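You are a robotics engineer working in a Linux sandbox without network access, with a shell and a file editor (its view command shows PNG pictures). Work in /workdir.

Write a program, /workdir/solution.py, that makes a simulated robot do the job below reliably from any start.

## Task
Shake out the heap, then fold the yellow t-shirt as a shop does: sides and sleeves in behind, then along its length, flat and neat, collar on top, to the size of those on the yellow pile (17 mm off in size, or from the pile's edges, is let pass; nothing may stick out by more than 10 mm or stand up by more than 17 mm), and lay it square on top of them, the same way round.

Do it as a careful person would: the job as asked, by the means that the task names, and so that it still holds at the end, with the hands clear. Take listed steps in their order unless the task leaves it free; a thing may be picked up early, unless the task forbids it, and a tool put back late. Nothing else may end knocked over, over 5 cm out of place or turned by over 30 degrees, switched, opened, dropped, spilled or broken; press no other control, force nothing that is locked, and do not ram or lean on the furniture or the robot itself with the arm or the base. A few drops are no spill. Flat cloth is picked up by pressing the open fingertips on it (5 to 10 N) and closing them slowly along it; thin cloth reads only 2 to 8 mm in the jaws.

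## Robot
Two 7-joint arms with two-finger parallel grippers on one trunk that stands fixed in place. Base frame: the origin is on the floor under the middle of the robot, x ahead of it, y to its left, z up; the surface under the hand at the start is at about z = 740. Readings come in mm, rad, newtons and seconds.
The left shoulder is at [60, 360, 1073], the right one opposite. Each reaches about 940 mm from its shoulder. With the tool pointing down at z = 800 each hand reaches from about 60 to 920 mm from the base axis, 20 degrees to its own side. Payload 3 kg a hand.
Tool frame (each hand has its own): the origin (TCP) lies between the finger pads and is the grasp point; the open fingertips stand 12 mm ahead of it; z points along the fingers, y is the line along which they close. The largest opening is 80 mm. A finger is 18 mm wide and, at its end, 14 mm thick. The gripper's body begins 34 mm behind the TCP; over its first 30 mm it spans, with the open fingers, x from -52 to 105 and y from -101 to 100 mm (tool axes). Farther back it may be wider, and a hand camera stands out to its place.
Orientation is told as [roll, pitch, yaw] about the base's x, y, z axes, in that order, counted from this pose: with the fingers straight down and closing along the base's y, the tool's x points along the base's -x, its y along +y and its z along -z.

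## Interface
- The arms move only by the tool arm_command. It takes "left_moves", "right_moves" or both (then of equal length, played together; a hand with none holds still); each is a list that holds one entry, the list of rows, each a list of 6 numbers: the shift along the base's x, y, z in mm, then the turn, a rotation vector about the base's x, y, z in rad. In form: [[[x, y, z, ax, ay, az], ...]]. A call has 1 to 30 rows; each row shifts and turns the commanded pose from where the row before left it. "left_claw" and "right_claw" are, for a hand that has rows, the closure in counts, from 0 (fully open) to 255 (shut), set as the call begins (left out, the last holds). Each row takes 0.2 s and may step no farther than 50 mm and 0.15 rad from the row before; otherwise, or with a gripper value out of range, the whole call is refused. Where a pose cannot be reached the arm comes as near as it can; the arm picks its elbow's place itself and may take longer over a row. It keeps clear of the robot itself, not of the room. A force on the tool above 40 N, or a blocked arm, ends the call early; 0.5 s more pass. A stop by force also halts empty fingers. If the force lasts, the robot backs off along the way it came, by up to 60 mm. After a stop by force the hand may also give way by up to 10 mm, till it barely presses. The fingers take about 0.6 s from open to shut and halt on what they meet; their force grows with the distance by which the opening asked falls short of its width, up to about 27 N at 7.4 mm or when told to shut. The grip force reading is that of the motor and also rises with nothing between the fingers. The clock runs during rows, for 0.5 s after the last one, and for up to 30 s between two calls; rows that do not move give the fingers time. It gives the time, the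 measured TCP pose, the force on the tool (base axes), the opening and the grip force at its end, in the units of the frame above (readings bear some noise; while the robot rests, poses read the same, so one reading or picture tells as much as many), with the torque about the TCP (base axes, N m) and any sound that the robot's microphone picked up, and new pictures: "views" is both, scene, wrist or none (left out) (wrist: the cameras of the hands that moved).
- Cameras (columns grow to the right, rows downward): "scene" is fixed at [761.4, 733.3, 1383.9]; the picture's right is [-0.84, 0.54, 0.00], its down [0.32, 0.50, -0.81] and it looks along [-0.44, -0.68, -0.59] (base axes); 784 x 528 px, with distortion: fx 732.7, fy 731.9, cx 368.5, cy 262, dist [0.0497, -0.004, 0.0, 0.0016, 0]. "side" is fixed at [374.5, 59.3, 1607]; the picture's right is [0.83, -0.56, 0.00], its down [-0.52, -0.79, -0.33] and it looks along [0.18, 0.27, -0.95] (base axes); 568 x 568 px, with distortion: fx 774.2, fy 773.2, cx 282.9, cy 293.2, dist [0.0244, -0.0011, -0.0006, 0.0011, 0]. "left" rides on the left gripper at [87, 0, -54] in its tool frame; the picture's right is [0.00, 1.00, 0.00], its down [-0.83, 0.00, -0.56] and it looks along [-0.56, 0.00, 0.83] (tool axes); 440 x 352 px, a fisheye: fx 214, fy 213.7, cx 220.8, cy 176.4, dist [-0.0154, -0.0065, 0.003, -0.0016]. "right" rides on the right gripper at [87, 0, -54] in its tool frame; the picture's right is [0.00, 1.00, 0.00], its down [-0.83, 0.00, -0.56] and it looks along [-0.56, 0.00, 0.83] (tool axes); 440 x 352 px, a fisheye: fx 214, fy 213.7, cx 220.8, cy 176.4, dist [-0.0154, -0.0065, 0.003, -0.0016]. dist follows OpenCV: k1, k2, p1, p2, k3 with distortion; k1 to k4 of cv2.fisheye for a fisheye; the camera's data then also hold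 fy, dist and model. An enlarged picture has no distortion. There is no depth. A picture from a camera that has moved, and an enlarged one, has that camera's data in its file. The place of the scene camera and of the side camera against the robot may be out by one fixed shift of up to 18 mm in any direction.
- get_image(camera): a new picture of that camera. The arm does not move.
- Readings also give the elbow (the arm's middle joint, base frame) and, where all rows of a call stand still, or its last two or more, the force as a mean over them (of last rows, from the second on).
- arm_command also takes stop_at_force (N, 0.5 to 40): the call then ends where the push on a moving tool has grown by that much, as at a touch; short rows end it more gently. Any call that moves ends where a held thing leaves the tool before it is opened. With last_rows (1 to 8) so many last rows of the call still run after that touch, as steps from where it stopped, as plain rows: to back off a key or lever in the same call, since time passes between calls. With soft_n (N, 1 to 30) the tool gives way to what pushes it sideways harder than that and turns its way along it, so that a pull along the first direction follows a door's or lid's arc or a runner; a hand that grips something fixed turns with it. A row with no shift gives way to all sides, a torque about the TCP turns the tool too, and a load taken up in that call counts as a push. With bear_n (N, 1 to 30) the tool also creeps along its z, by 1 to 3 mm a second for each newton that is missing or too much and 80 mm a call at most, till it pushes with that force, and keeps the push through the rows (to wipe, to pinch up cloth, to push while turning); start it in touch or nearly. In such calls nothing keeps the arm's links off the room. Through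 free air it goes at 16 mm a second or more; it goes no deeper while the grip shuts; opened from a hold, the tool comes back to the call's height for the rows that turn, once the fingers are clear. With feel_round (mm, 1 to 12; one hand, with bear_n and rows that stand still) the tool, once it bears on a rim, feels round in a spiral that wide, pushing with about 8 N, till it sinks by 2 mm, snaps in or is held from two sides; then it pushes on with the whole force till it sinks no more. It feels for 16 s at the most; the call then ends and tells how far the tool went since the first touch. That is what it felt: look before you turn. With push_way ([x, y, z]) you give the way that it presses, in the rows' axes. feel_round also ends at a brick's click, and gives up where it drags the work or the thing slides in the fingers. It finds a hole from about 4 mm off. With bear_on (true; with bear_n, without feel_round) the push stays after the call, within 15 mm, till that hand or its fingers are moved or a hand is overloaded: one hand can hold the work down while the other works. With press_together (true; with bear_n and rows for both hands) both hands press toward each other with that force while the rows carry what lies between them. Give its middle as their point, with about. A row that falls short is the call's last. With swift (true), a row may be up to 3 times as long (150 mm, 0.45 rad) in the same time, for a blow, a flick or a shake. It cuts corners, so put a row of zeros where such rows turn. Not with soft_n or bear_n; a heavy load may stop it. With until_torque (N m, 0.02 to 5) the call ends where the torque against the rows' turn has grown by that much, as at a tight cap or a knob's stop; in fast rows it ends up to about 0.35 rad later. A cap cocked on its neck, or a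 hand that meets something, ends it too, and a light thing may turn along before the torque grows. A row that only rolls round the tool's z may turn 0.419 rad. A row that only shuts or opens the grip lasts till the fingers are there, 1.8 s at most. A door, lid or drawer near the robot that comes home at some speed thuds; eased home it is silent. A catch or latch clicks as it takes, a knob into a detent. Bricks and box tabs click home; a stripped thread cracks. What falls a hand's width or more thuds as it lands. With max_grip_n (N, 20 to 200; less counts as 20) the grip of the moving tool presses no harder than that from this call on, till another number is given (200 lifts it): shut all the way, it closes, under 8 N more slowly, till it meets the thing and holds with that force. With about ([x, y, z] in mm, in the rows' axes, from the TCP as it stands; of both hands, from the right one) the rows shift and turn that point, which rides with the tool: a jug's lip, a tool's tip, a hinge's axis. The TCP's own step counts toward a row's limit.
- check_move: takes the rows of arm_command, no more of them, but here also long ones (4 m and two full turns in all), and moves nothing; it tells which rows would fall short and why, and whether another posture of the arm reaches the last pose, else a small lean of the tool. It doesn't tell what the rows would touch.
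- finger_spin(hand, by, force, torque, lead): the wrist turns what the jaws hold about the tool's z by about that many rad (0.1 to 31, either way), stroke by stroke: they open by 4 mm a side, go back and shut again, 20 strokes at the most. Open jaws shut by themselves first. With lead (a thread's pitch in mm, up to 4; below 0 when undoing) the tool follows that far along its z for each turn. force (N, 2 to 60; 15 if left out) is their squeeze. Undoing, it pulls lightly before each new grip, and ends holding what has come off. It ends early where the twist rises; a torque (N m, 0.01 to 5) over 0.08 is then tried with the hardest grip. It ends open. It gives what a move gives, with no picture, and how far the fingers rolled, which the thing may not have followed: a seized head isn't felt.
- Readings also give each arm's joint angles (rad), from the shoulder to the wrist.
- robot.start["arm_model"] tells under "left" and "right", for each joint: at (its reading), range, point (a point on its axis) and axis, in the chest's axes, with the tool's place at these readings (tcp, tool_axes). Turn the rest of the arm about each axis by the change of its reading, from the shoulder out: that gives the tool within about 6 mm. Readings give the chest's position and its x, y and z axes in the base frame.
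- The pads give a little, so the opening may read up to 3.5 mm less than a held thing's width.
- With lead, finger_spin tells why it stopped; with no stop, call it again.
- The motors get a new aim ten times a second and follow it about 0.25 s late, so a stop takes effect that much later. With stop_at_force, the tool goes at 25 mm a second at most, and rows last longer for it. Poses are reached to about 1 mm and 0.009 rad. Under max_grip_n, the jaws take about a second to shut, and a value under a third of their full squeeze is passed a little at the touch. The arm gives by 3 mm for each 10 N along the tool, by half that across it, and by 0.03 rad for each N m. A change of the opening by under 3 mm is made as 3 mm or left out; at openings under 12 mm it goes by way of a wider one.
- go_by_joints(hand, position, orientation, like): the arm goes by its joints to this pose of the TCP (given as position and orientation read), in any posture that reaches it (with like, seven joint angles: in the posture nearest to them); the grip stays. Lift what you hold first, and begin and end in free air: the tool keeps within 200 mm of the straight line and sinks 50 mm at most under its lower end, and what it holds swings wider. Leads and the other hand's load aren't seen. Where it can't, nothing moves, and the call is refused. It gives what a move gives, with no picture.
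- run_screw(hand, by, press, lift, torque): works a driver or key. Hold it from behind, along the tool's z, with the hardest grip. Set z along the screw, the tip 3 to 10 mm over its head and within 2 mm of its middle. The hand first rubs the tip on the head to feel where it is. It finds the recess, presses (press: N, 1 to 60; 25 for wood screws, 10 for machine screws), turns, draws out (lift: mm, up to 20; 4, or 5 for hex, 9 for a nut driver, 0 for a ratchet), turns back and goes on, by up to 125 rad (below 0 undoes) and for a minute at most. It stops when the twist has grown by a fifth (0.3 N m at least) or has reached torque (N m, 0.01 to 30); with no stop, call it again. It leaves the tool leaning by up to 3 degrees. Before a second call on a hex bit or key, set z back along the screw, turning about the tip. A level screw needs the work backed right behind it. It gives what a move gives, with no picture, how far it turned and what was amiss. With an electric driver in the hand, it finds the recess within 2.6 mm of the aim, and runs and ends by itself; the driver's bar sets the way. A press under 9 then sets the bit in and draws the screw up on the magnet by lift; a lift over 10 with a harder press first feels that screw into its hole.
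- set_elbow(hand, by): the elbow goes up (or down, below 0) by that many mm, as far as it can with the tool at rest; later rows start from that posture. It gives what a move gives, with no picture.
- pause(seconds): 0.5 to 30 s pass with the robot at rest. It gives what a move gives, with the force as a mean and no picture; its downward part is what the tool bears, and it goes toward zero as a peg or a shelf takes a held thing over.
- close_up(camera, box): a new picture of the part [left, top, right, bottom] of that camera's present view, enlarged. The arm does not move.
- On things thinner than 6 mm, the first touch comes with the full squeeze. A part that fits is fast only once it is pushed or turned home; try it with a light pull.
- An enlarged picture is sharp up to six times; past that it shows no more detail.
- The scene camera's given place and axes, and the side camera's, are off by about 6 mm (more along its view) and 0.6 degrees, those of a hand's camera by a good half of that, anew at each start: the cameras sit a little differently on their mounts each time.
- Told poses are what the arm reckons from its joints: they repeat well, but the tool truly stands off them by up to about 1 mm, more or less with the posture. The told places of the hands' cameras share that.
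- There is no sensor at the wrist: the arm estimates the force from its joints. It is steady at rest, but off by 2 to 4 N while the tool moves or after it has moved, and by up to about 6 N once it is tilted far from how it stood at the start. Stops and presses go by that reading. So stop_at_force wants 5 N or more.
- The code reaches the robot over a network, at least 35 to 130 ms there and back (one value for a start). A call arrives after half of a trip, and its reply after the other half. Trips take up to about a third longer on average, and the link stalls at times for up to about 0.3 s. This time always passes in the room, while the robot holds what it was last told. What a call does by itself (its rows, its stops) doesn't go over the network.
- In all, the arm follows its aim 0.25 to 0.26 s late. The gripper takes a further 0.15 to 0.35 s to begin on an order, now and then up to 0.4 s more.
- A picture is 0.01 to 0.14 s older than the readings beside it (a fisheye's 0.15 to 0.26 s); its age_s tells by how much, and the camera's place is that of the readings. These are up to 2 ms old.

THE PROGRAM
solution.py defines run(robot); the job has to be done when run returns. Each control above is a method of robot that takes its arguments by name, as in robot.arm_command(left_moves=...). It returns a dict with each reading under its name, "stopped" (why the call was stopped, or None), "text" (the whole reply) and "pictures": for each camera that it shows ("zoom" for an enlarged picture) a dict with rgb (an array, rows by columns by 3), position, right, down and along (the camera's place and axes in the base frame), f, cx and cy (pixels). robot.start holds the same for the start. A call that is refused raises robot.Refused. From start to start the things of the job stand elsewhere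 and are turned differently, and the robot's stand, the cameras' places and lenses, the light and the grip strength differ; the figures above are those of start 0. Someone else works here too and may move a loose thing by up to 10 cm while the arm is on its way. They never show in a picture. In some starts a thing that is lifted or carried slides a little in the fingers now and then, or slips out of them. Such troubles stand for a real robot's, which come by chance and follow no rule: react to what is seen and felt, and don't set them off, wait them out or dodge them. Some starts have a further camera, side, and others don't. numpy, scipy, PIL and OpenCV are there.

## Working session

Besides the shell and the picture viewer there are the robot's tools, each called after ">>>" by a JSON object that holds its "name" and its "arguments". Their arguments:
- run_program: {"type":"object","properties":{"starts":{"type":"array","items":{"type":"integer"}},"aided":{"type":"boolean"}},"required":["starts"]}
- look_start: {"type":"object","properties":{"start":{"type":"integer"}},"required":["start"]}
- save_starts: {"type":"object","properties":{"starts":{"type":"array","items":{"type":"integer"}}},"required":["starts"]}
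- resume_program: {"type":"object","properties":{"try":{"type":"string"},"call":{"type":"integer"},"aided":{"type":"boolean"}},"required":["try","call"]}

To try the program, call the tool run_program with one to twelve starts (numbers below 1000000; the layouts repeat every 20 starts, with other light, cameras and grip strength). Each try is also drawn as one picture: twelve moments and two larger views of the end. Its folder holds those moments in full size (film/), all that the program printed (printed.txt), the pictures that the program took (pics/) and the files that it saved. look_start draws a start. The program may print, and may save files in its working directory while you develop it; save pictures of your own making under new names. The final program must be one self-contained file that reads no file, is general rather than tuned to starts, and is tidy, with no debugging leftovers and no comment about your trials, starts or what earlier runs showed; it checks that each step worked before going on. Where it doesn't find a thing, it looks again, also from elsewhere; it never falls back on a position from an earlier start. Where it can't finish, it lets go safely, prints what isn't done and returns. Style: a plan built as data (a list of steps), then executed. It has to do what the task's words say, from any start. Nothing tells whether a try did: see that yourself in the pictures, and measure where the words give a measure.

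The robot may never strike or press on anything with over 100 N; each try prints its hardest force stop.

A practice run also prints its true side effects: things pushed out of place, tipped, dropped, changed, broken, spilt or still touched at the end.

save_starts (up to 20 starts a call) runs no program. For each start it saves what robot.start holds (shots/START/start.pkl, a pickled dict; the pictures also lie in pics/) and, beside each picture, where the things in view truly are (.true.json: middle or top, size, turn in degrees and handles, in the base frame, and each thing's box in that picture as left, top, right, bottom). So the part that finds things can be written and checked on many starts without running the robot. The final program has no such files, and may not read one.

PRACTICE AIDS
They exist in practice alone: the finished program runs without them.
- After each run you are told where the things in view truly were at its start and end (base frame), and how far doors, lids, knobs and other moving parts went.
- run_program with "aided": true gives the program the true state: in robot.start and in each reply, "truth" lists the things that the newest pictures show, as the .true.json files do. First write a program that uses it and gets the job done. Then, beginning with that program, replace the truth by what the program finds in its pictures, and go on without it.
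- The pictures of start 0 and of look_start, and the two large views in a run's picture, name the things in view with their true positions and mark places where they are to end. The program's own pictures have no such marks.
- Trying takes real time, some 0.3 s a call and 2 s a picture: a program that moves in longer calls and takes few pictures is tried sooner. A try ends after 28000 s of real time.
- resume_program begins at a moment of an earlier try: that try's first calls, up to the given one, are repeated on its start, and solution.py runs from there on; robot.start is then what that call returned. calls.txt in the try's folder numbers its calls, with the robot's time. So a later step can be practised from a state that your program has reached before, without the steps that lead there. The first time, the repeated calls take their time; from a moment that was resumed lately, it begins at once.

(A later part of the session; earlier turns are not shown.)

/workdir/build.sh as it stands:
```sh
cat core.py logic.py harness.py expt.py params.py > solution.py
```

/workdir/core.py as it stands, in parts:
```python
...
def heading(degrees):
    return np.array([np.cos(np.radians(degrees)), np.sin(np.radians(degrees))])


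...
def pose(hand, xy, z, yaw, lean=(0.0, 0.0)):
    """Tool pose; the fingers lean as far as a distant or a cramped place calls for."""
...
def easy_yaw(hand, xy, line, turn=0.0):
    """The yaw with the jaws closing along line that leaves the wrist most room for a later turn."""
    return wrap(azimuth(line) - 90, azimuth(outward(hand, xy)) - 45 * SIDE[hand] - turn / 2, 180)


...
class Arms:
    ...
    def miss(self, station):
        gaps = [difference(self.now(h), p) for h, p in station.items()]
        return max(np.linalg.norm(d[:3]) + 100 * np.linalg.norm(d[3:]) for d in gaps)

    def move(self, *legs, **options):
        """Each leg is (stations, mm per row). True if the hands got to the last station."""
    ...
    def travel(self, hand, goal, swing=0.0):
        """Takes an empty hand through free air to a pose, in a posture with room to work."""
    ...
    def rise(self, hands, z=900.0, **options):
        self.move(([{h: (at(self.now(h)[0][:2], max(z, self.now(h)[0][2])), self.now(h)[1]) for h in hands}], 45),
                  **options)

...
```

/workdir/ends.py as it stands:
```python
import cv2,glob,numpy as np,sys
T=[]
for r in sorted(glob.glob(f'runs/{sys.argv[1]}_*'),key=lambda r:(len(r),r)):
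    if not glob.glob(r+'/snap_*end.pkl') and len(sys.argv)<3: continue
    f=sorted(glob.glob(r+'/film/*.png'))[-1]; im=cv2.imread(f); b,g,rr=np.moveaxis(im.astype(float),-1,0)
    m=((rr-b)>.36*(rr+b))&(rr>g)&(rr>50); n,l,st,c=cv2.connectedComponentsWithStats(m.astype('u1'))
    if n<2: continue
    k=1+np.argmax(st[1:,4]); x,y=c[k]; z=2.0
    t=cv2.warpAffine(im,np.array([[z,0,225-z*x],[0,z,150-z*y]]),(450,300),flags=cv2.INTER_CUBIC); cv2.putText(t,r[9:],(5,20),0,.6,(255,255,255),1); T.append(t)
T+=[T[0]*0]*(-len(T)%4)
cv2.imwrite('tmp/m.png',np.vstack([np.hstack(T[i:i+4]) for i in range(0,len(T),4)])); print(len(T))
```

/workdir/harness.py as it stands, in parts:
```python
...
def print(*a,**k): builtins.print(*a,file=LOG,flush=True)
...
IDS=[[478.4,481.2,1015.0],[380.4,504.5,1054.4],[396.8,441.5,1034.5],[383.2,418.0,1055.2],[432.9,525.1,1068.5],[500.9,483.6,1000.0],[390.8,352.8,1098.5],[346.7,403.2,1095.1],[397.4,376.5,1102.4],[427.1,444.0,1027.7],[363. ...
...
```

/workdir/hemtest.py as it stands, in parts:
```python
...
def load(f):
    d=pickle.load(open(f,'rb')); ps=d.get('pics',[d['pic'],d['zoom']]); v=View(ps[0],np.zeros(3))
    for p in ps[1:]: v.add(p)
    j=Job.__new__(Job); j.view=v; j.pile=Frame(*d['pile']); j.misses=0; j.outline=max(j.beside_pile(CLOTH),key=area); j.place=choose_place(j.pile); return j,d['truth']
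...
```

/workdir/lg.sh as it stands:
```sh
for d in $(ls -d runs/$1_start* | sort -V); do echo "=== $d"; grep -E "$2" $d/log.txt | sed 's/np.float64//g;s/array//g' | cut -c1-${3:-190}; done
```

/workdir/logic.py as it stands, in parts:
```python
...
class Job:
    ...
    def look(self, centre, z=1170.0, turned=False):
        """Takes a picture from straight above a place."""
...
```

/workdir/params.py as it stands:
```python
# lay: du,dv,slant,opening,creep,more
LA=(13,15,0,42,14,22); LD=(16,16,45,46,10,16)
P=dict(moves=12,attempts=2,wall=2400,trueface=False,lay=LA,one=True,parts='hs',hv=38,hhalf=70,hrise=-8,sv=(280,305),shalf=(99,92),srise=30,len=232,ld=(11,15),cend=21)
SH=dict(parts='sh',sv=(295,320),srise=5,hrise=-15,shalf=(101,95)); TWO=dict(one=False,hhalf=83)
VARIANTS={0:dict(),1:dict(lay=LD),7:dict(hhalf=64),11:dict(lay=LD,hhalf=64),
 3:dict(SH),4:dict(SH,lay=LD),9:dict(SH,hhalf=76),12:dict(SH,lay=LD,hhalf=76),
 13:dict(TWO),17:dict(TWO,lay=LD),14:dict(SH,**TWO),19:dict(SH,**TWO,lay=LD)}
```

View /workdir/tmp/m.png

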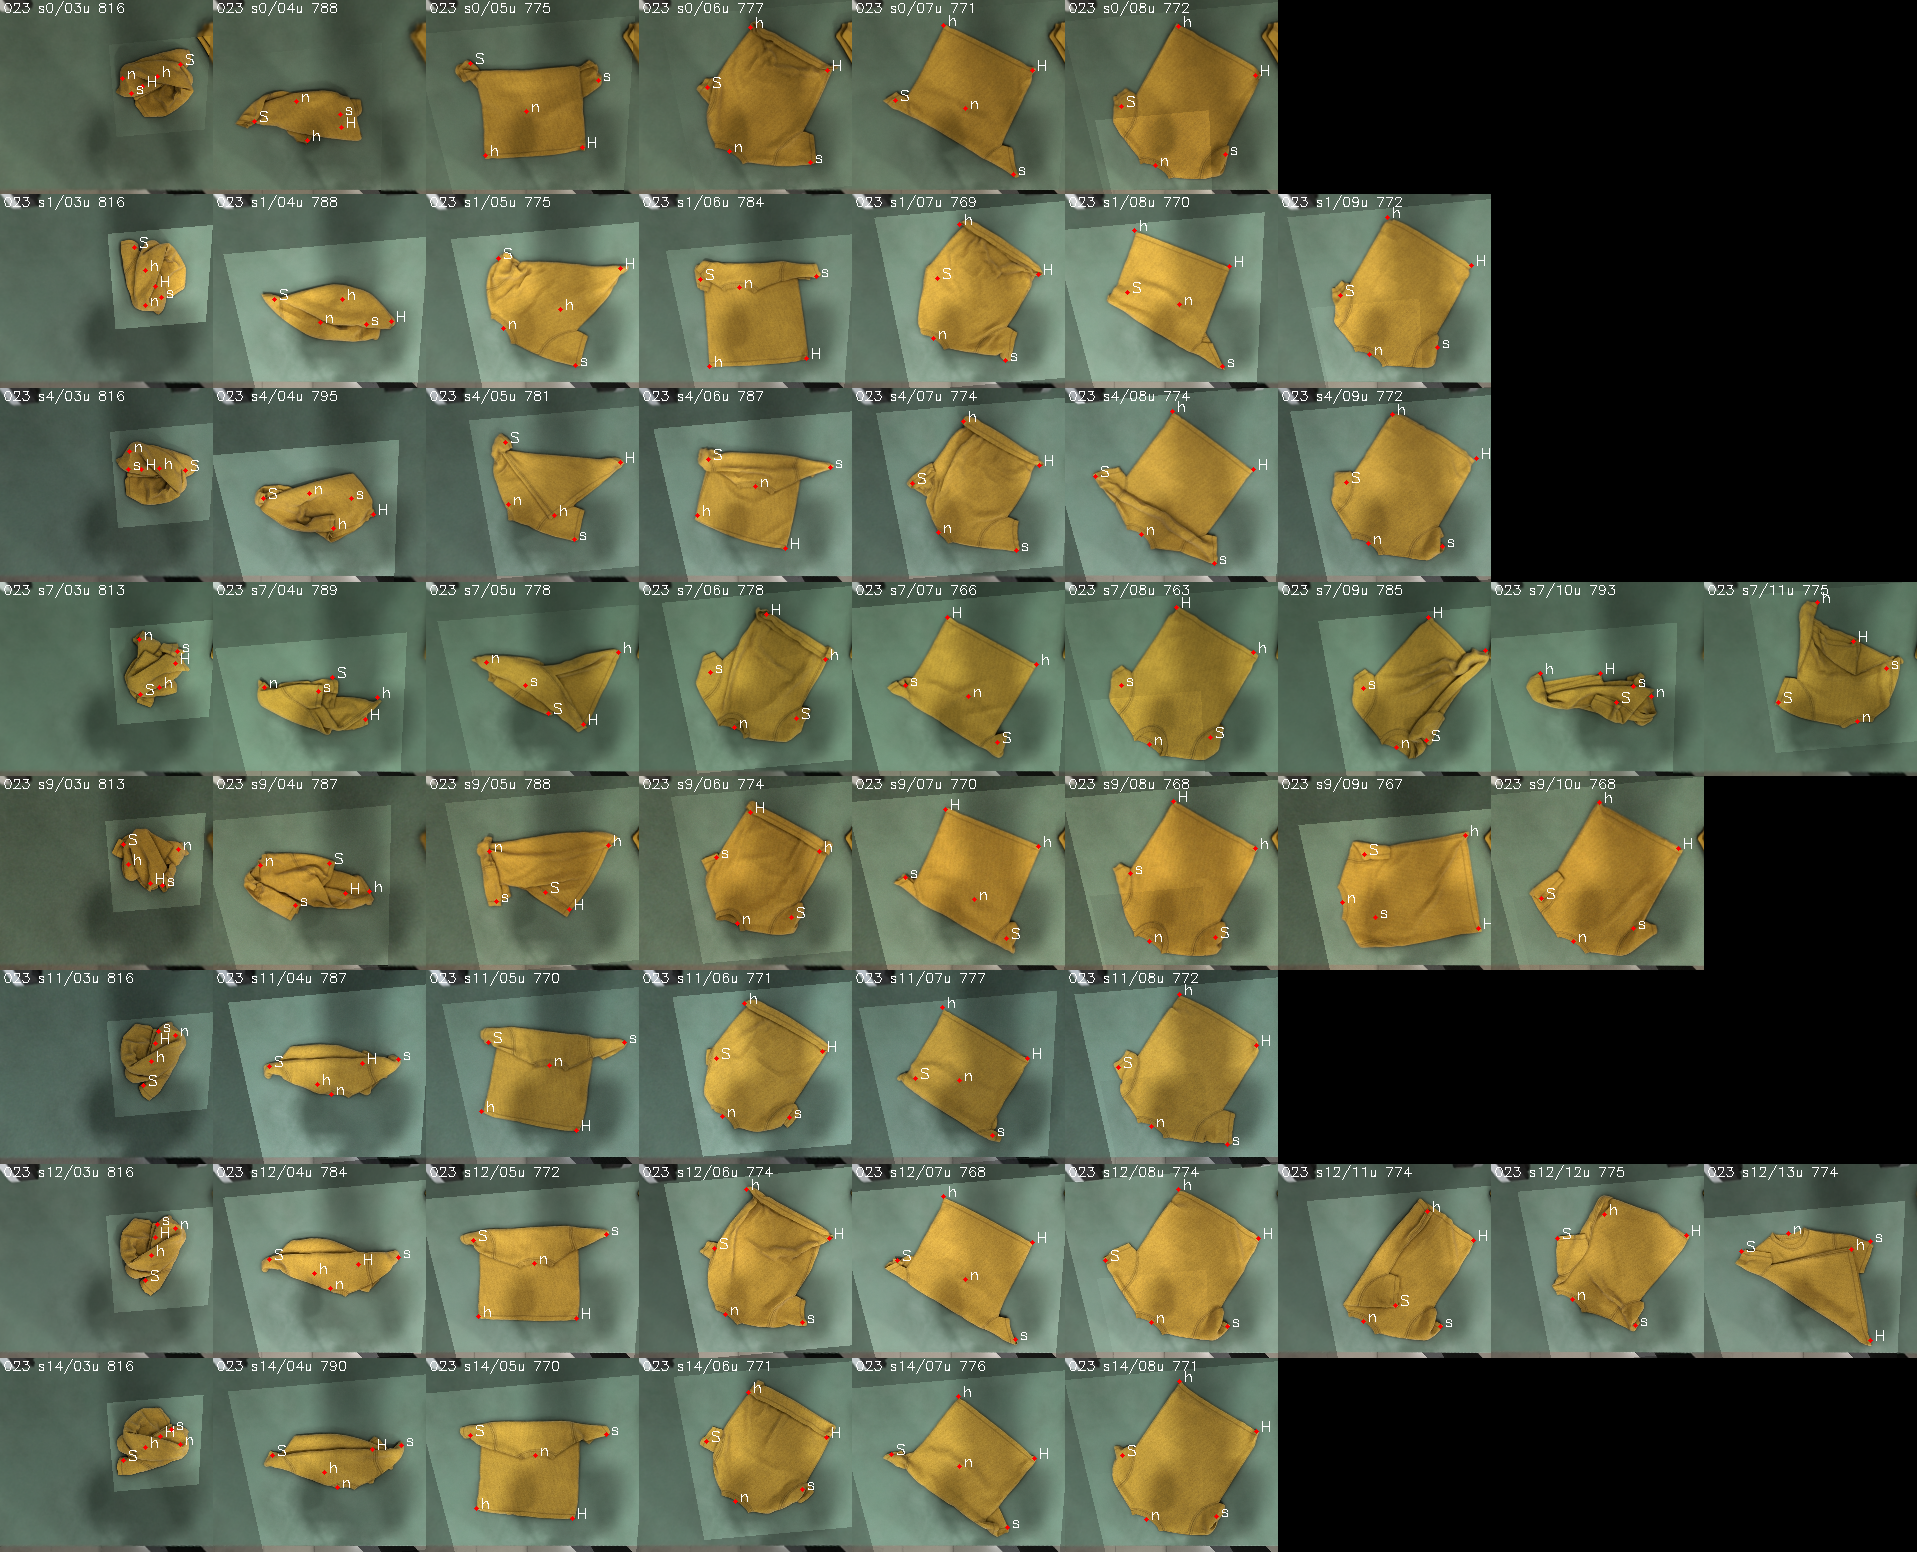

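```bash
cd /workdir && grep -h "joints\|REFUSED" runs/02[23]*/log.txt | grep -v "out of reach" | cut -c1-150 | sed 's/^.*t=[0-9.]* //' | sort -k9 | tail -40; grep -h "out of reach\|stopped" runs/02[23]*/log.txt | cut -c1-220 | head -30; sed -n '96,102p' runs/023_start12/calls.txt | cut -c1-400; ls runs/023_start12 runs/023_start12/film
```

```text
joints left [259. 206. 889.] elbow [ 169.  366. 1381.] dq 4.04 
joints left [259. 207. 889.] elbow [ 166.  366. 1382.] dq 4.05 
joints left [260. 208. 889.] elbow [ 168.  368. 1381.] dq 4.05 
joints left [282. 301. 890.] elbow [ 147.  400. 1385.] dq 4.08 
joints left [ 524.  440. 1080.] elbow [ 135.  370. 1391.] dq 0.38 
joints left [ 527.  430. 1081.] elbow [ 136.  369. 1390.] dq 0.46 
joints left [ 531.  426. 1080.] elbow [ 139.  370. 1390.] dq 0.4 
joints left [ 530.  434. 1080.] elbow [ 140.  372. 1390.] dq 0.37 
REFUSED go_by_joints it found no way there; nothing moved
REFUSED go_by_joints it found no way there; nothing moved
REFUSED go_by_joints it found no way there; nothing moved
REFUSED go_by_joints it found no way there; nothing moved
 [68 37s] t=157.0 stopped in row 7 (right hand): the force on the tool changed by as much as was asked; the  |l [ 676  531 1128] F[-2 -3  0] o6.2 |r [ 454  164 1130] F[ 1  3 -1] o4.6
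 [43 76s] t=97.6 stopped in row 9 (left hand): the force on the tool changed by as much as was asked; the c |l [ 684  543 1129] F[-1 -4 -2] o1.6 |r [ 446  152 1130] F[3 2 0] o3.9
 [57 15s] t=133.0 stopped in row 6 (left hand): the force on the tool changed by as much as was asked; the c |l [ 642  473 1130] F[-2 -4 -2] o2.1 |r [ 490  221 1129] F[ 3  3 -1] o4.8
 [82 16s] t=190.2 stopped in row 7 (left hand): the force on the tool changed by as much as was asked; the c |l [ 390  584 1190] F[ 1 -4 -2] o2.8 |r [ 389  155 1190] F[ 1  3 -2] o4.6
 [43 28s] t=89.0 stopped in row 8 (left hand): the force on the tool changed by as much as was asked; the c |l [ 678  549 1130] F[0 0 0] o2.4 |r [ 449  159 1131] F[-2  0  1] o0.0
 [82 26s] t=171.3 stopped in row 7 (left hand): the force on the tool changed by as much as was asked; the c |l [ 390  622 1189] F[ 0 -6  0] o4.6 |r [ 389  159 1187] F[-1  4  1] o4.3
 [114 6s] t=220.1 stopped in row 6 (right hand): the force on the tool passed its limit at 40 N (the reading |l [730 354 768] F[ 0  1 -1] o44.0 |r [676 238 770] F[ 0  0 -1] o43.5
 [43 23s] t=100.6 stopped in row 7 (right hand): the force on the tool changed by as much as was asked; the  |l [ 678  535 1126] F[ 0 -3  1] o7.6 |r [ 452  159 1129] F[2 2 0] o4.2
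 [70 23s] t=172.4 stopped in row 8 (left hand): the force on the tool changed by as much as was asked; the c |l [ 674  530 1128] F[ 0 -3 -2] o4.6 |r [ 456  166 1127] F[1 4 0] o5.0
 [54 19s] t=110.9 stopped in row 7 (left hand): the force on the tool changed by as much as was asked; the c |l [ 391  571 1190] F[ 0 -5 -1] o2.7 |r [ 389  147 1191] F[ 0  5 -2] o4.8
 [65 4s] t=135.5  right hand out of reach, : row 16 (row 16: the arm would meet the other arm; short by 4.0 mm and 0.017 rad) right joints allow a turn about the tool' |r [564  70 924] F[-1 -1  0] o79.9
 [66 2s] t=136.2  right hand out of reach, : row 1 (row 1: the arm would meet the other arm; short by 12.0 mm and 0.07 rad) right joints allow a turn about the tool's  |r [565  71 924] F[0 0 0] o79.9
 [67 1s] t=137.0  right hand out of reach, : row 1 (row 1: the arm would meet the other arm; short by 11.0 mm and 0.07 rad) right joints allow a turn about the tool's  |r [565  72 924] F[ 0  1 -2] o79.9
 [68 1s] t=137.7  right hand out of reach, : row 1 (row 1: the arm would meet the other arm; short by 11.0 mm and 0.07 rad) right joints allow a turn about the tool's  |r [565  72 924] F[ 0  1 -2] o79.9
 [69 1s] t=138.7 ] left hand out of reach, : row 1 (row 1: joint 5, 6 at its end (1 is at the shoulder); short by 27.0 mm and 0.0 rad)  |l [259 206 903] F[ 1  1 -2] o79.9 |r [566  72 930] F[ 0  0 -2] o79.9
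 [70 1s] t=139.4 ] left hand out of reach, : row 1 (row 1: joint 5, 6 at its end (1 is at the shoulder); short by 26.0 mm and 0.0 rad)  |l [259 206 904] F[ 1  1 -2] o79.9 |r [565  71 930] F[ 1  1 -2] o79.9
 [71 1s] t=140.2 ] left hand out of reach, : row 1 (row 1: joint 5, 6 at its end (1 is at the shoulder); short by 25.0 mm and 0.0 rad)  |l [259 206 905] F[ 1  1 -1] o79.9 |r [565  72 930] F[-1  0 -2] o79.9
 [72 1s] t=140.9 ] left hand out of reach, : row 1 (row 1: joint 5, 6 at its end (1 is at the shoulder); short by 24.0 mm and 0.0 rad)  |l [259 206 906] F[ 1  1 -1] o79.9 |r [565  71 930] F[-1  1 -2] o79.9
 [80 5s] t=158.7  right hand out of reach, : row 16 (row 16: the arm would meet the other arm; short by 10.0 mm and 0.052 rad) right joints allow a turn about the tool |r [561  70 925] F[-1  1  0] o79.9
 [81 1s] t=159.4  right hand out of reach, : row 1 (row 1: the arm would meet the other arm; short by 15.0 mm and 0.087 rad) right joints allow a turn about the tool's |r [562  71 925] F[-1  0  0] o79.9
 [82 1s] t=160.2  right hand out of reach, : row 1 (row 1: the arm would meet the other arm; short by 15.0 mm and 0.087 rad) right joints allow a turn about the tool's |r [562  70 925] F[-1  0  0] o79.9
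 [83 1s] t=160.9  right hand out of reach, : row 1 (row 1: the arm would meet the other arm; short by 15.0 mm and 0.087 rad) right joints allow a turn about the tool's |r [562  70 925] F[-1  0  0] o79.9
 [84 1s] t=161.9 ] left hand out of reach, : row 1 (row 1: joint 5, 6 at its end (1 is at the shoulder); short by 27.0 mm and 0.0 rad)  |l [260 206 903] F[ 1 -1  0] o79.9 |r [561  70 930] F[ 0  1 -2] o79.9
 [85 1s] t=162.6 ] left hand out of reach, : row 1 (row 1: joint 5, 6 at its end (1 is at the shoulder); short by 26.0 mm and 0.017 rad)  |l [260 206 903] F[ 1  0 -1] o79.9 |r [562  71 931] F[ 0  1 -2] o79.9
 [86 1s] t=163.3 ] left hand out of reach, : row 1 (row 1: joint 5, 6 at its end (1 is at the shoulder); short by 26.0 mm and 0.017 rad)  |l [260 206 904] F[ 1  0 -1] o79.9 |r [562  70 930] F[0 1 0] o79.9
 [87 2s] t=164.1 ] left hand out of reach, : row 1 (row 1: joint 5, 6 at its end (1 is at the shoulder); short by 25.0 mm and 0.017 rad)  |l [260 206 904] F[ 1  0 -1] o79.9 |r [562  70 930] F[ 0  0 -1] o79.9
 [95 5s] t=184.8 ] left hand out of reach, : row 5 (row 5: joint 1, 6 at its end (1 is at the shoulder); short by 8.0 mm and 0.0 rad)  |l [299 204 769] F[1 0 0] o52.0 |r [630 164 761] F[0 1 0] o52.0
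 [96 8s] t=185.8 ] left hand out of reach, : row 2 (row 2: joint 1, 6 at its end (1 is at the shoulder); short by 9.0 mm and 0.017 rad)  |l [300 205 763] F[1 0 0] o52.0 |r [630 165 756] F[0 0 4] o52.0
 [97 5s] t=186.5 ] left hand out of reach, : row 1 (row 1: joint 1, 6 at its end (1 is at the shoulder); short by 8.0 mm and 0.017 rad)  |l [300 205 761] F[ 0 -1  0] o52.0 |r [631 165 755] F[ 0 -1  4] o52.0
 [98 6s] t=187.2 ] left hand out of reach, : row 1 (row 1: joint 1, 6 at its end (1 is at the shoulder); short by 6.0 mm and 0.017 rad)  |l [300 205 760] F[ 1 -1  0] o52.0 |r [630 164 755] F[0 0 3] o52.0
96 198.4 s go_by_joints
97 198.5 s get_image
98 198.7 s close_up
99 201.7 s go_by_joints
100 203.5 s arm_command
101 204.5 s arm_command
102 206.5 s arm_command
runs/023_start12:
calls.txt
film
film.png
log.txt
pics
printed.txt
snap_01pile.pkl
snap_02pile.pkl
snap_03u.pkl
snap_04u.pkl
snap_05u.pkl
snap_06u.pkl
snap_07u.pkl
snap_08u.pkl
snap_09side.pkl
snap_10side.pkl
snap_11u.pkl
snap_12u.pkl
snap_13u.pkl
solution.py

runs/023_start12/film:
00_0s.png
01_18s.png
02_39s.png
03_61s.png
04_82s.png
05_107s.png
06_129s.png
07_158s.png
08_189s.png
09_225s.png
10_265s.png
11_298s.png
```

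```bash
cd /workdir && python3 ends.py 023 all
```

```text
12
```

View /workdir/tmp/m.png

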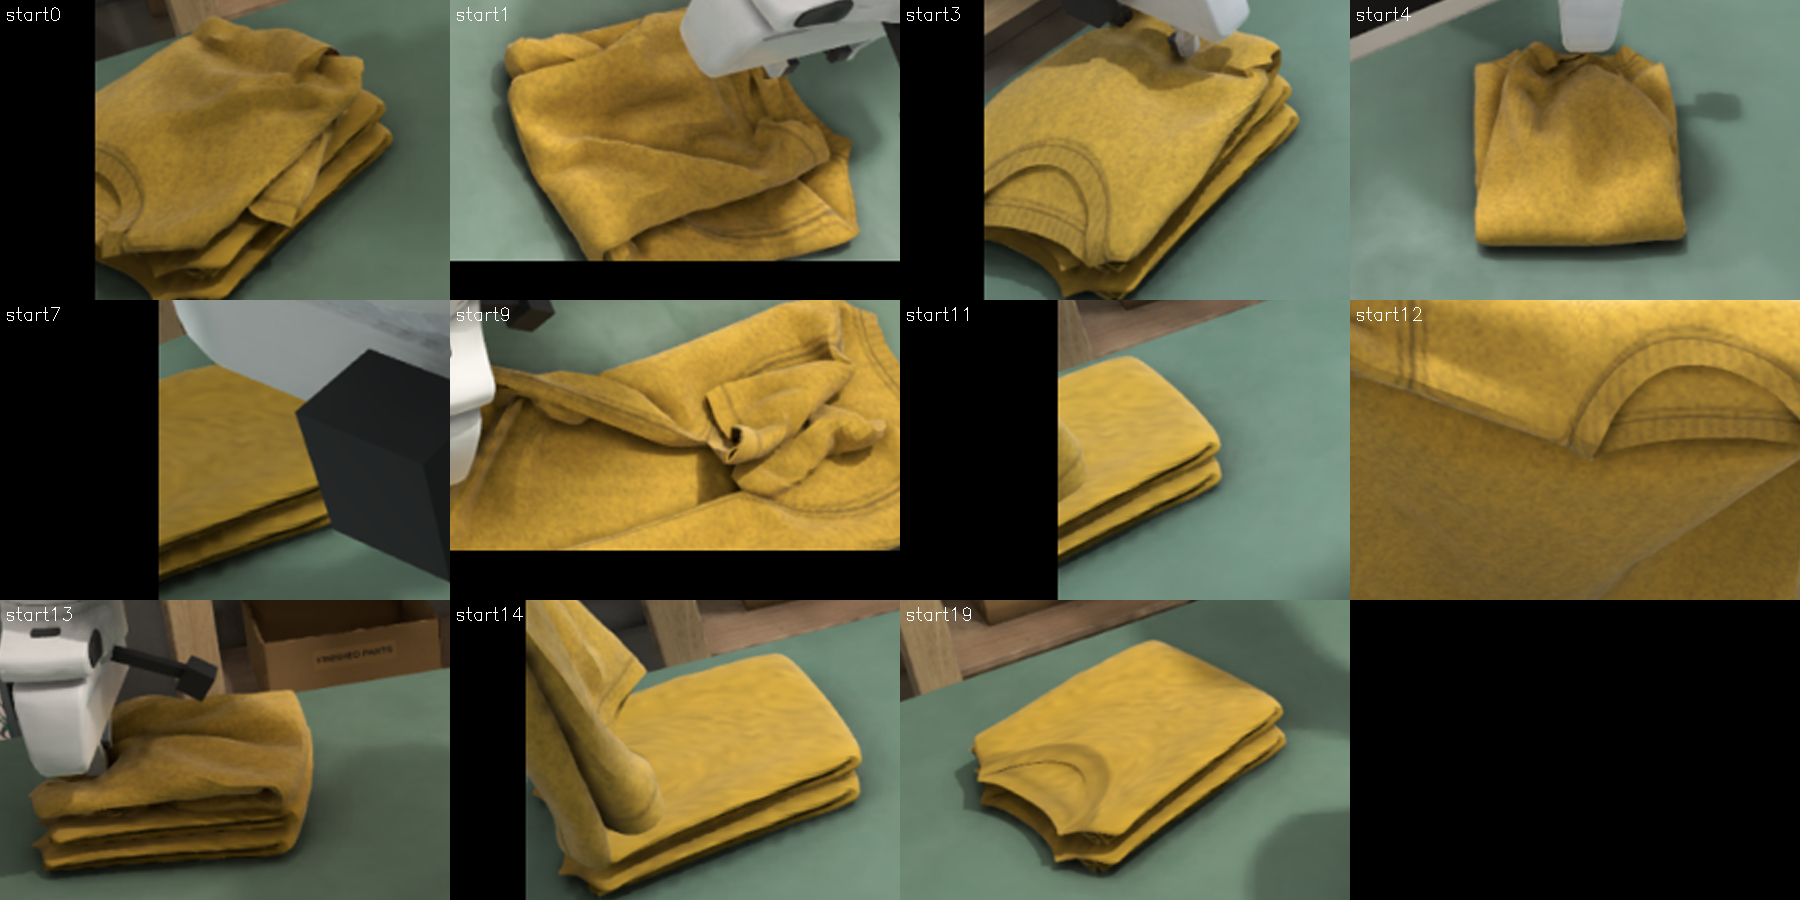

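```bash
cd /workdir && cat > expt.py <<'EOF'
def experiment(job):
    a=job.arms; n=int(np.argmin(np.linalg.norm(np.array(IDS)-job.robot.start['left_position'],axis=1)))
    swing={12:0,1:90,2:170,3:-60}[n]
    a.travel("right", pose("right", (330, -170), 1000, 30))
    for xy,line in [((334,242),59),((310,240),59),((330,215),59),((300,270),59),((350,220),59),((310,200),59),((319,286),149),((370,245),149)]:
        xy=np.array(xy,float); job.look(np.array([510.,385]),1130)
        yaw=easy_yaw('left',xy,heading(line))
        ok=a.travel('left',pose('left',xy,889,yaw),swing); q0=np.round(a.state['left_joint angles'],2)
        a.move(([{'left':pose('left',xy,804,yaw)},{'left':pose('left',xy,768,yaw)}],40),([{'left':pose('left',xy,757,yaw)}],8),opening=42)
        print('RES',swing,xy,line,ok,'miss',round(a.miss({'left':pose('left',xy,757,yaw)})),a.state['stopped'],q0.tolist(),np.round(a.state['left_joint angles'],2).tolist(),np.round(a.state['left_elbow']))
        a.rise(['left'],880)
EOF
cp params.py params_023.py; echo "P['exp']=1" >> params.py; sh build.sh; python3 -c "
import pickle;m=pickle.load(open('shots/0/start.pkl','rb'))['arm_model']['left'];print(m['range'])"
```

```text
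[[-2.86234, 2.86234], [-1.72788, 1.72788], [-2.86234, 2.86234], [0.10472, 3.03687], [-2.86234, 2.86234], [-0.57596, 3.12414], [-3.64774, 2.07694]]
```

>>> {"name": "run_program", "arguments": {"starts": [12,1,2,3], "aided": true}}

```text
start 12: the program ran to its end; ended at 100 s after 54 calls; force stops 0; side effects: none; picture: runs/024_start12/film.png
truly, at the start (base frame, mm): yellow t-shirt middle [568.0, 277.0, 767.0], its own corners (two of the hem, then the upper outer ends) [[558.0, 274.0, 741.0], [616.0, 264.0, 741.0], [655.0, 255.0, 742.0], [478.0, 296.0, 741.0]], the middle of its top edge [643.0, 200.0, 743.0], 24% lying open; folded yellow t-shirt middle [710.0, -38.0, 771.0], turned -66.0 degrees
truly, at the end (base frame, mm): yellow t-shirt middle [568.0, 277.0, 767.0], its own corners (two of the hem, then the upper outer ends) [[558.0, 274.0, 741.0], [616.0, 264.0, 741.0], [655.0, 255.0, 742.0], [478.0, 296.0, 741.0]], the middle of its top edge [643.0, 200.0, 743.0], 24% lying open

start 1: the program ran to its end; ended at 110 s after 60 calls; force stops 0; side effects: none; picture: runs/024_start1/film.png
truly, at the start (base frame, mm): yellow t-shirt middle [599.0, 285.0, 767.0], its own corners (two of the hem, then the upper outer ends) [[604.0, 294.0, 741.0], [554.0, 263.0, 741.0], [519.0, 244.0, 742.0], [679.0, 331.0, 741.0]], the middle of its top edge [492.0, 294.0, 743.0], 24% lying open; folded yellow t-shirt middle [657.0, -64.0, 771.0], turned -93.0 degrees; folded yellow t-shirt middle [667.0, -64.0, 750.0], turned -96.0 degrees
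truly, at the end (base frame, mm): yellow t-shirt middle [599.0, 285.0, 767.0], its own corners (two of the hem, then the upper outer ends) [[604.0, 294.0, 741.0], [554.0, 263.0, 741.0], [519.0, 244.0, 742.0], [679.0, 331.0, 741.0]], the middle of its top edge [492.0, 294.0, 743.0], 24% lying open; folded yellow t-shirt middle [657.0, -64.0, 771.0], turned -93.0 degrees; folded yellow t-shirt middle [667.0, -64.0, 750.0], turned -96.0 degrees

start 2: the program ran to its end; ended at 103 s after 54 calls; force stops 0; side effects: none; picture: runs/024_start2/film.png
truly, at the start (base frame, mm): yellow t-shirt middle [601.0, 281.0, 767.0], its own corners (two of the hem, then the upper outer ends) [[608.0, 289.0, 741.0], [552.0, 271.0, 741.0], [514.0, 259.0, 742.0], [689.0, 308.0, 741.0]], the middle of its top edge [499.0, 314.0, 743.0], 24% lying open; folded yellow t-shirt middle [620.0, 41.0, 771.0], turned -99.0 degrees; folded yellow t-shirt middle [630.0, 37.0, 750.0], turned -101.0 degrees
truly, at the end (base frame, mm): yellow t-shirt middle [601.0, 281.0, 767.0], its own corners (two of the hem, then the upper outer ends) [[608.0, 289.0, 741.0], [552.0, 271.0, 741.0], [514.0, 259.0, 742.0], [689.0, 308.0, 741.0]], the middle of its top edge [499.0, 314.0, 743.0], 24% lying open; folded yellow t-shirt middle [620.0, 41.0, 771.0], turned -99.0 degrees; folded yellow t-shirt middle [630.0, 37.0, 750.0], turned -101.0 degrees

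start 3: the program ran to its end; ended at 90 s after 48 calls; force stops 0; side effects: none; picture: runs/024_start3/film.png
truly, at the start (base frame, mm): yellow t-shirt middle [596.0, 288.0, 767.0], its own corners (two of the hem, then the upper outer ends) [[599.0, 298.0, 741.0], [558.0, 255.0, 741.0], [530.0, 227.0, 742.0], [661.0, 353.0, 741.0]], the middle of its top edge [490.0, 268.0, 743.0], 25% lying open; folded yellow t-shirt middle [568.0, -47.0, 771.0], turned -83.0 degrees; folded yellow t-shirt middle [580.0, -38.0, 750.0], turned -86.0 degrees
truly, at the end (base frame, mm): yellow t-shirt middle [596.0, 288.0, 767.0], its own corners (two of the hem, then the upper outer ends) [[599.0, 298.0, 741.0], [558.0, 255.0, 741.0], [530.0, 227.0, 742.0], [661.0, 353.0, 741.0]], the middle of its top edge [490.0, 268.0, 743.0], 25% lying open; folded yellow t-shirt middle [568.0, -47.0, 771.0], turned -83.0 degrees; folded yellow t-shirt middle [580.0, -38.0, 750.0], turned -86.0 degrees
```

```bash
cd /workdir; sh lg.sh 024 'RES|Trace|Error' 260
```

```text
=== runs/024_start1
RES 90 [334. 242.] 59 True miss 1 None [1.27, -0.67, -1.13, 2.97, -0.96, 0.75, 0.51] [2.84, -0.35, -2.76, 2.8, -1.44, 0.13, 0.96] [ 242.  385. 1343.]
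RES 90 [310. 240.] 59 True miss 2 None [-0.32, -0.7, 1.06, 3.03, 0.94, 0.77, -0.7] [-1.17, -0.68, 2.11, 2.84, 1.7, 0.58, -1.22] [  36.  119. 1292.]
RES 90 [330. 215.] 59 True miss 1 None [1.33, -0.57, -1.06, 2.96, -0.85, 0.68, 0.53] [2.83, -0.37, -2.66, 2.78, -1.41, 0.17, 1.0] [ 246.  379. 1341.]
RES 90 [300. 270.] 59 True miss 1 None [-0.48, -0.87, 1.15, 3.03, 1.0, 0.99, -0.85] [-1.32, -0.58, 2.14, 2.87, 1.49, 0.54, -1.18] [  76.  138. 1312.]
RES 90 [350. 220.] 59 True miss 1 None [1.09, -0.39, -0.78, 2.95, -0.54, 0.54, 0.27] [0.93, 0.34, -0.21, 2.78, 1.15, 0.08, -0.96] [ 182.  226. 1345.]
RES 90 [310. 200.] 59 True miss 1 None [1.45, -0.69, -1.15, 2.97, -0.98, 0.78, 0.68] [1.08, 0.32, -0.21, 2.81, 1.36, 0.07, -1.02] [ 158.  212. 1347.]
RES 90 [319. 286.] 149 True miss 114 None [1.05, -0.75, -1.06, 3.03, -0.94, 0.84, -1.21] [1.1, -0.64, -1.13, 3.03, -0.97, 0.73, -1.2] [  54.  537. 1347.]
RES 90 [370. 245.] 149 True miss 1 None [1.06, -0.37, -0.84, 2.92, -0.56, 0.55, -1.37] [1.04, 0.37, -0.41, 2.74, 1.25, 0.16, -2.7] [ 182.  216. 1340.]
=== runs/024_start2
RES 170 [334. 242.] 59 True miss 1 None [1.28, -0.68, -1.14, 2.97, -0.97, 0.76, 0.52] [0.96, 0.33, -0.24, 2.81, 1.37, 0.08, -1.18] [ 179.  225. 1346.]
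RES 170 [310. 240.] 59 True miss 2 None [-0.31, -0.7, 1.04, 3.03, 0.94, 0.77, -0.7] [-1.18, -0.68, 2.1, 2.84, 1.68, 0.58, -1.21] [  37.  119. 1292.]
RES 170 [330. 215.] 59 True miss 2 None [1.32, -0.57, -1.06, 2.96, -0.85, 0.68, 0.52] [0.92, 0.32, -0.14, 2.81, 1.22, 0.05, -0.98] [ 177.  226. 1347.]
RES 170 [300. 270.] 59 True miss 2 None [-0.48, -0.88, 1.16, 3.03, 1.02, 1.0, -0.86] [-1.31, -0.61, 2.13, 2.87, 1.51, 0.56, -1.19] [  72.  133. 1307.]
RES 170 [350. 220.] 59 True miss 1 None [1.42, -0.6, -1.18, 2.9, -0.91, 0.72, 0.53] [0.79, 0.32, -0.1, 2.8, 1.03, 0.04, -0.88] [ 191.  239. 1347.]
RES 170 [310. 200.] 59 True miss 1 None [1.46, -0.71, -1.16, 2.97, -1.0, 0.79, 0.7] [1.02, 0.32, -0.15, 2.82, 1.35, 0.04, -1.0] [ 162.  215. 1347.]
RES 170 [319. 286.] 149 True miss 111 None [1.05, -0.74, -1.06, 3.03, -0.94, 0.83, -1.21] [1.11, -0.62, -1.14, 3.03, -0.96, 0.72, -1.2] [  58.  533. 1350.]
RES 170 [370. 245.] 149 True miss 2 None [1.31, -0.52, -1.15, 2.89, -0.84, 0.67, -1.18] [2.41, -0.5, -2.38, 2.72, -1.44, 0.33, -0.72] [ 249.  453. 1322.]
=== runs/024_start3
RES -60 [334. 242.] 59 True miss 1 None [-0.53, -0.77, 1.22, 2.96, 1.06, 0.84, -0.84] [-1.35, -0.62, 2.17, 2.79, 1.62, 0.5, -1.25] [  77.  129. 1303.]
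RES -60 [310. 240.] 59 True miss 1 None [-0.54, -1.12, 1.34, 2.98, 1.26, 1.17, -0.91] [-0.93, -1.03, 1.99, 2.86, 1.8, 0.95, -1.15] [ -52.   83. 1206.]
RES -60 [330. 215.] 59 True miss 2 None [-0.29, -0.53, 0.99, 2.96, 0.79, 0.64, -0.58] [-1.13, -0.78, 2.07, 2.77, 1.66, 0.66, -1.14] [  20.  103. 1271.]
RES -60 [300. 270.] 59 True miss 1 None [-0.65, -1.31, 1.38, 2.99, 1.28, 1.4, -1.03] [-0.92, -1.22, 1.96, 2.88, 1.74, 1.2, -1.14] [ -67.   70. 1153.]
RES -60 [350. 220.] 59 True miss 2 None [-0.05, -0.35, 0.61, 2.95, 0.41, 0.52, -0.38] [0.16, 0.32, 0.06, 2.81, -0.99, 0.02, 0.66] [ 234.  327. 1347.]
RES -60 [310. 200.] 59 True miss 2 None [-0.37, -0.78, 1.22, 2.96, 1.06, 0.86, -0.68] [-1.17, -0.63, 2.17, 2.79, 1.64, 0.51, -1.09] [  36.  127. 1300.]
RES -60 [319. 286.] 149 True miss 1 None [-0.71, -1.18, 1.35, 2.99, 1.26, 1.24, -2.65] [-1.07, -1.09, 1.97, 2.87, 1.77, 1.03, -2.85] [ -16.   65. 1190.]
RES -60 [370. 245.] 149 True miss 1 None [-0.16, -0.32, 0.61, 2.93, 0.38, 0.51, -2.02] [0.04, 0.33, 0.1, 2.8, -0.91, 0.03, -1.08] [ 239.  345. 1346.]
=== runs/024_start12
RES 0 [334. 242.] 59 True miss 1 None [1.27, -0.65, -1.11, 2.97, -0.93, 0.74, 0.49] [1.02, 0.34, -0.29, 2.8, 1.43, 0.09, -1.23] [ 174.  220. 1345.]
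RES 0 [310. 240.] 59 True miss 2 None [-0.3, -0.68, 1.03, 3.03, 0.91, 0.76, -0.69] [-1.22, -0.64, 2.14, 2.84, 1.68, 0.54, -1.22] [  48.  125. 1299.]
RES 0 [330. 215.] 59 True miss 1 None [1.33, -0.57, -1.06, 2.96, -0.85, 0.68, 0.52] [0.92, 0.33, -0.14, 2.8, 1.28, 0.04, -1.04] [ 178.  225. 1346.]
RES 0 [300. 270.] 59 True miss 0 None [-0.47, -0.88, 1.16, 3.03, 1.01, 0.99, -0.85] [-1.32, -0.59, 2.13, 2.87, 1.49, 0.55, -1.18] [  76.  137. 1311.]
RES 0 [350. 220.] 59 True miss 1 None [0.81, -0.33, -0.44, 2.96, -0.29, 0.5, 0.11] [0.58, 0.31, 0.05, 2.85, 0.72, -0.02, -0.63] [ 203.  261. 1349.]
RES 0 [310. 200.] 59 True miss 1 None [-0.36, -0.77, 1.21, 2.96, 1.06, 0.84, -0.68] [-1.19, -0.62, 2.18, 2.79, 1.63, 0.5, -1.09] [  41.  130. 1304.]
RES 0 [319. 286.] 149 True miss 131 None [1.09, -0.8, -1.12, 3.03, -1.0, 0.88, -1.18] [1.09, -0.78, -1.13, 3.03, -1.01, 0.86, -1.18] [  35.  570. 1322.]
RES 0 [370. 245.] 149 True miss 2 None [0.36, -0.27, -0.01, 2.94, -0.01, 0.48, -1.75] [0.36, 0.3, -0.0, 2.88, -0.02, -0.04, -1.74] [ 221.  300. 1351.]
```

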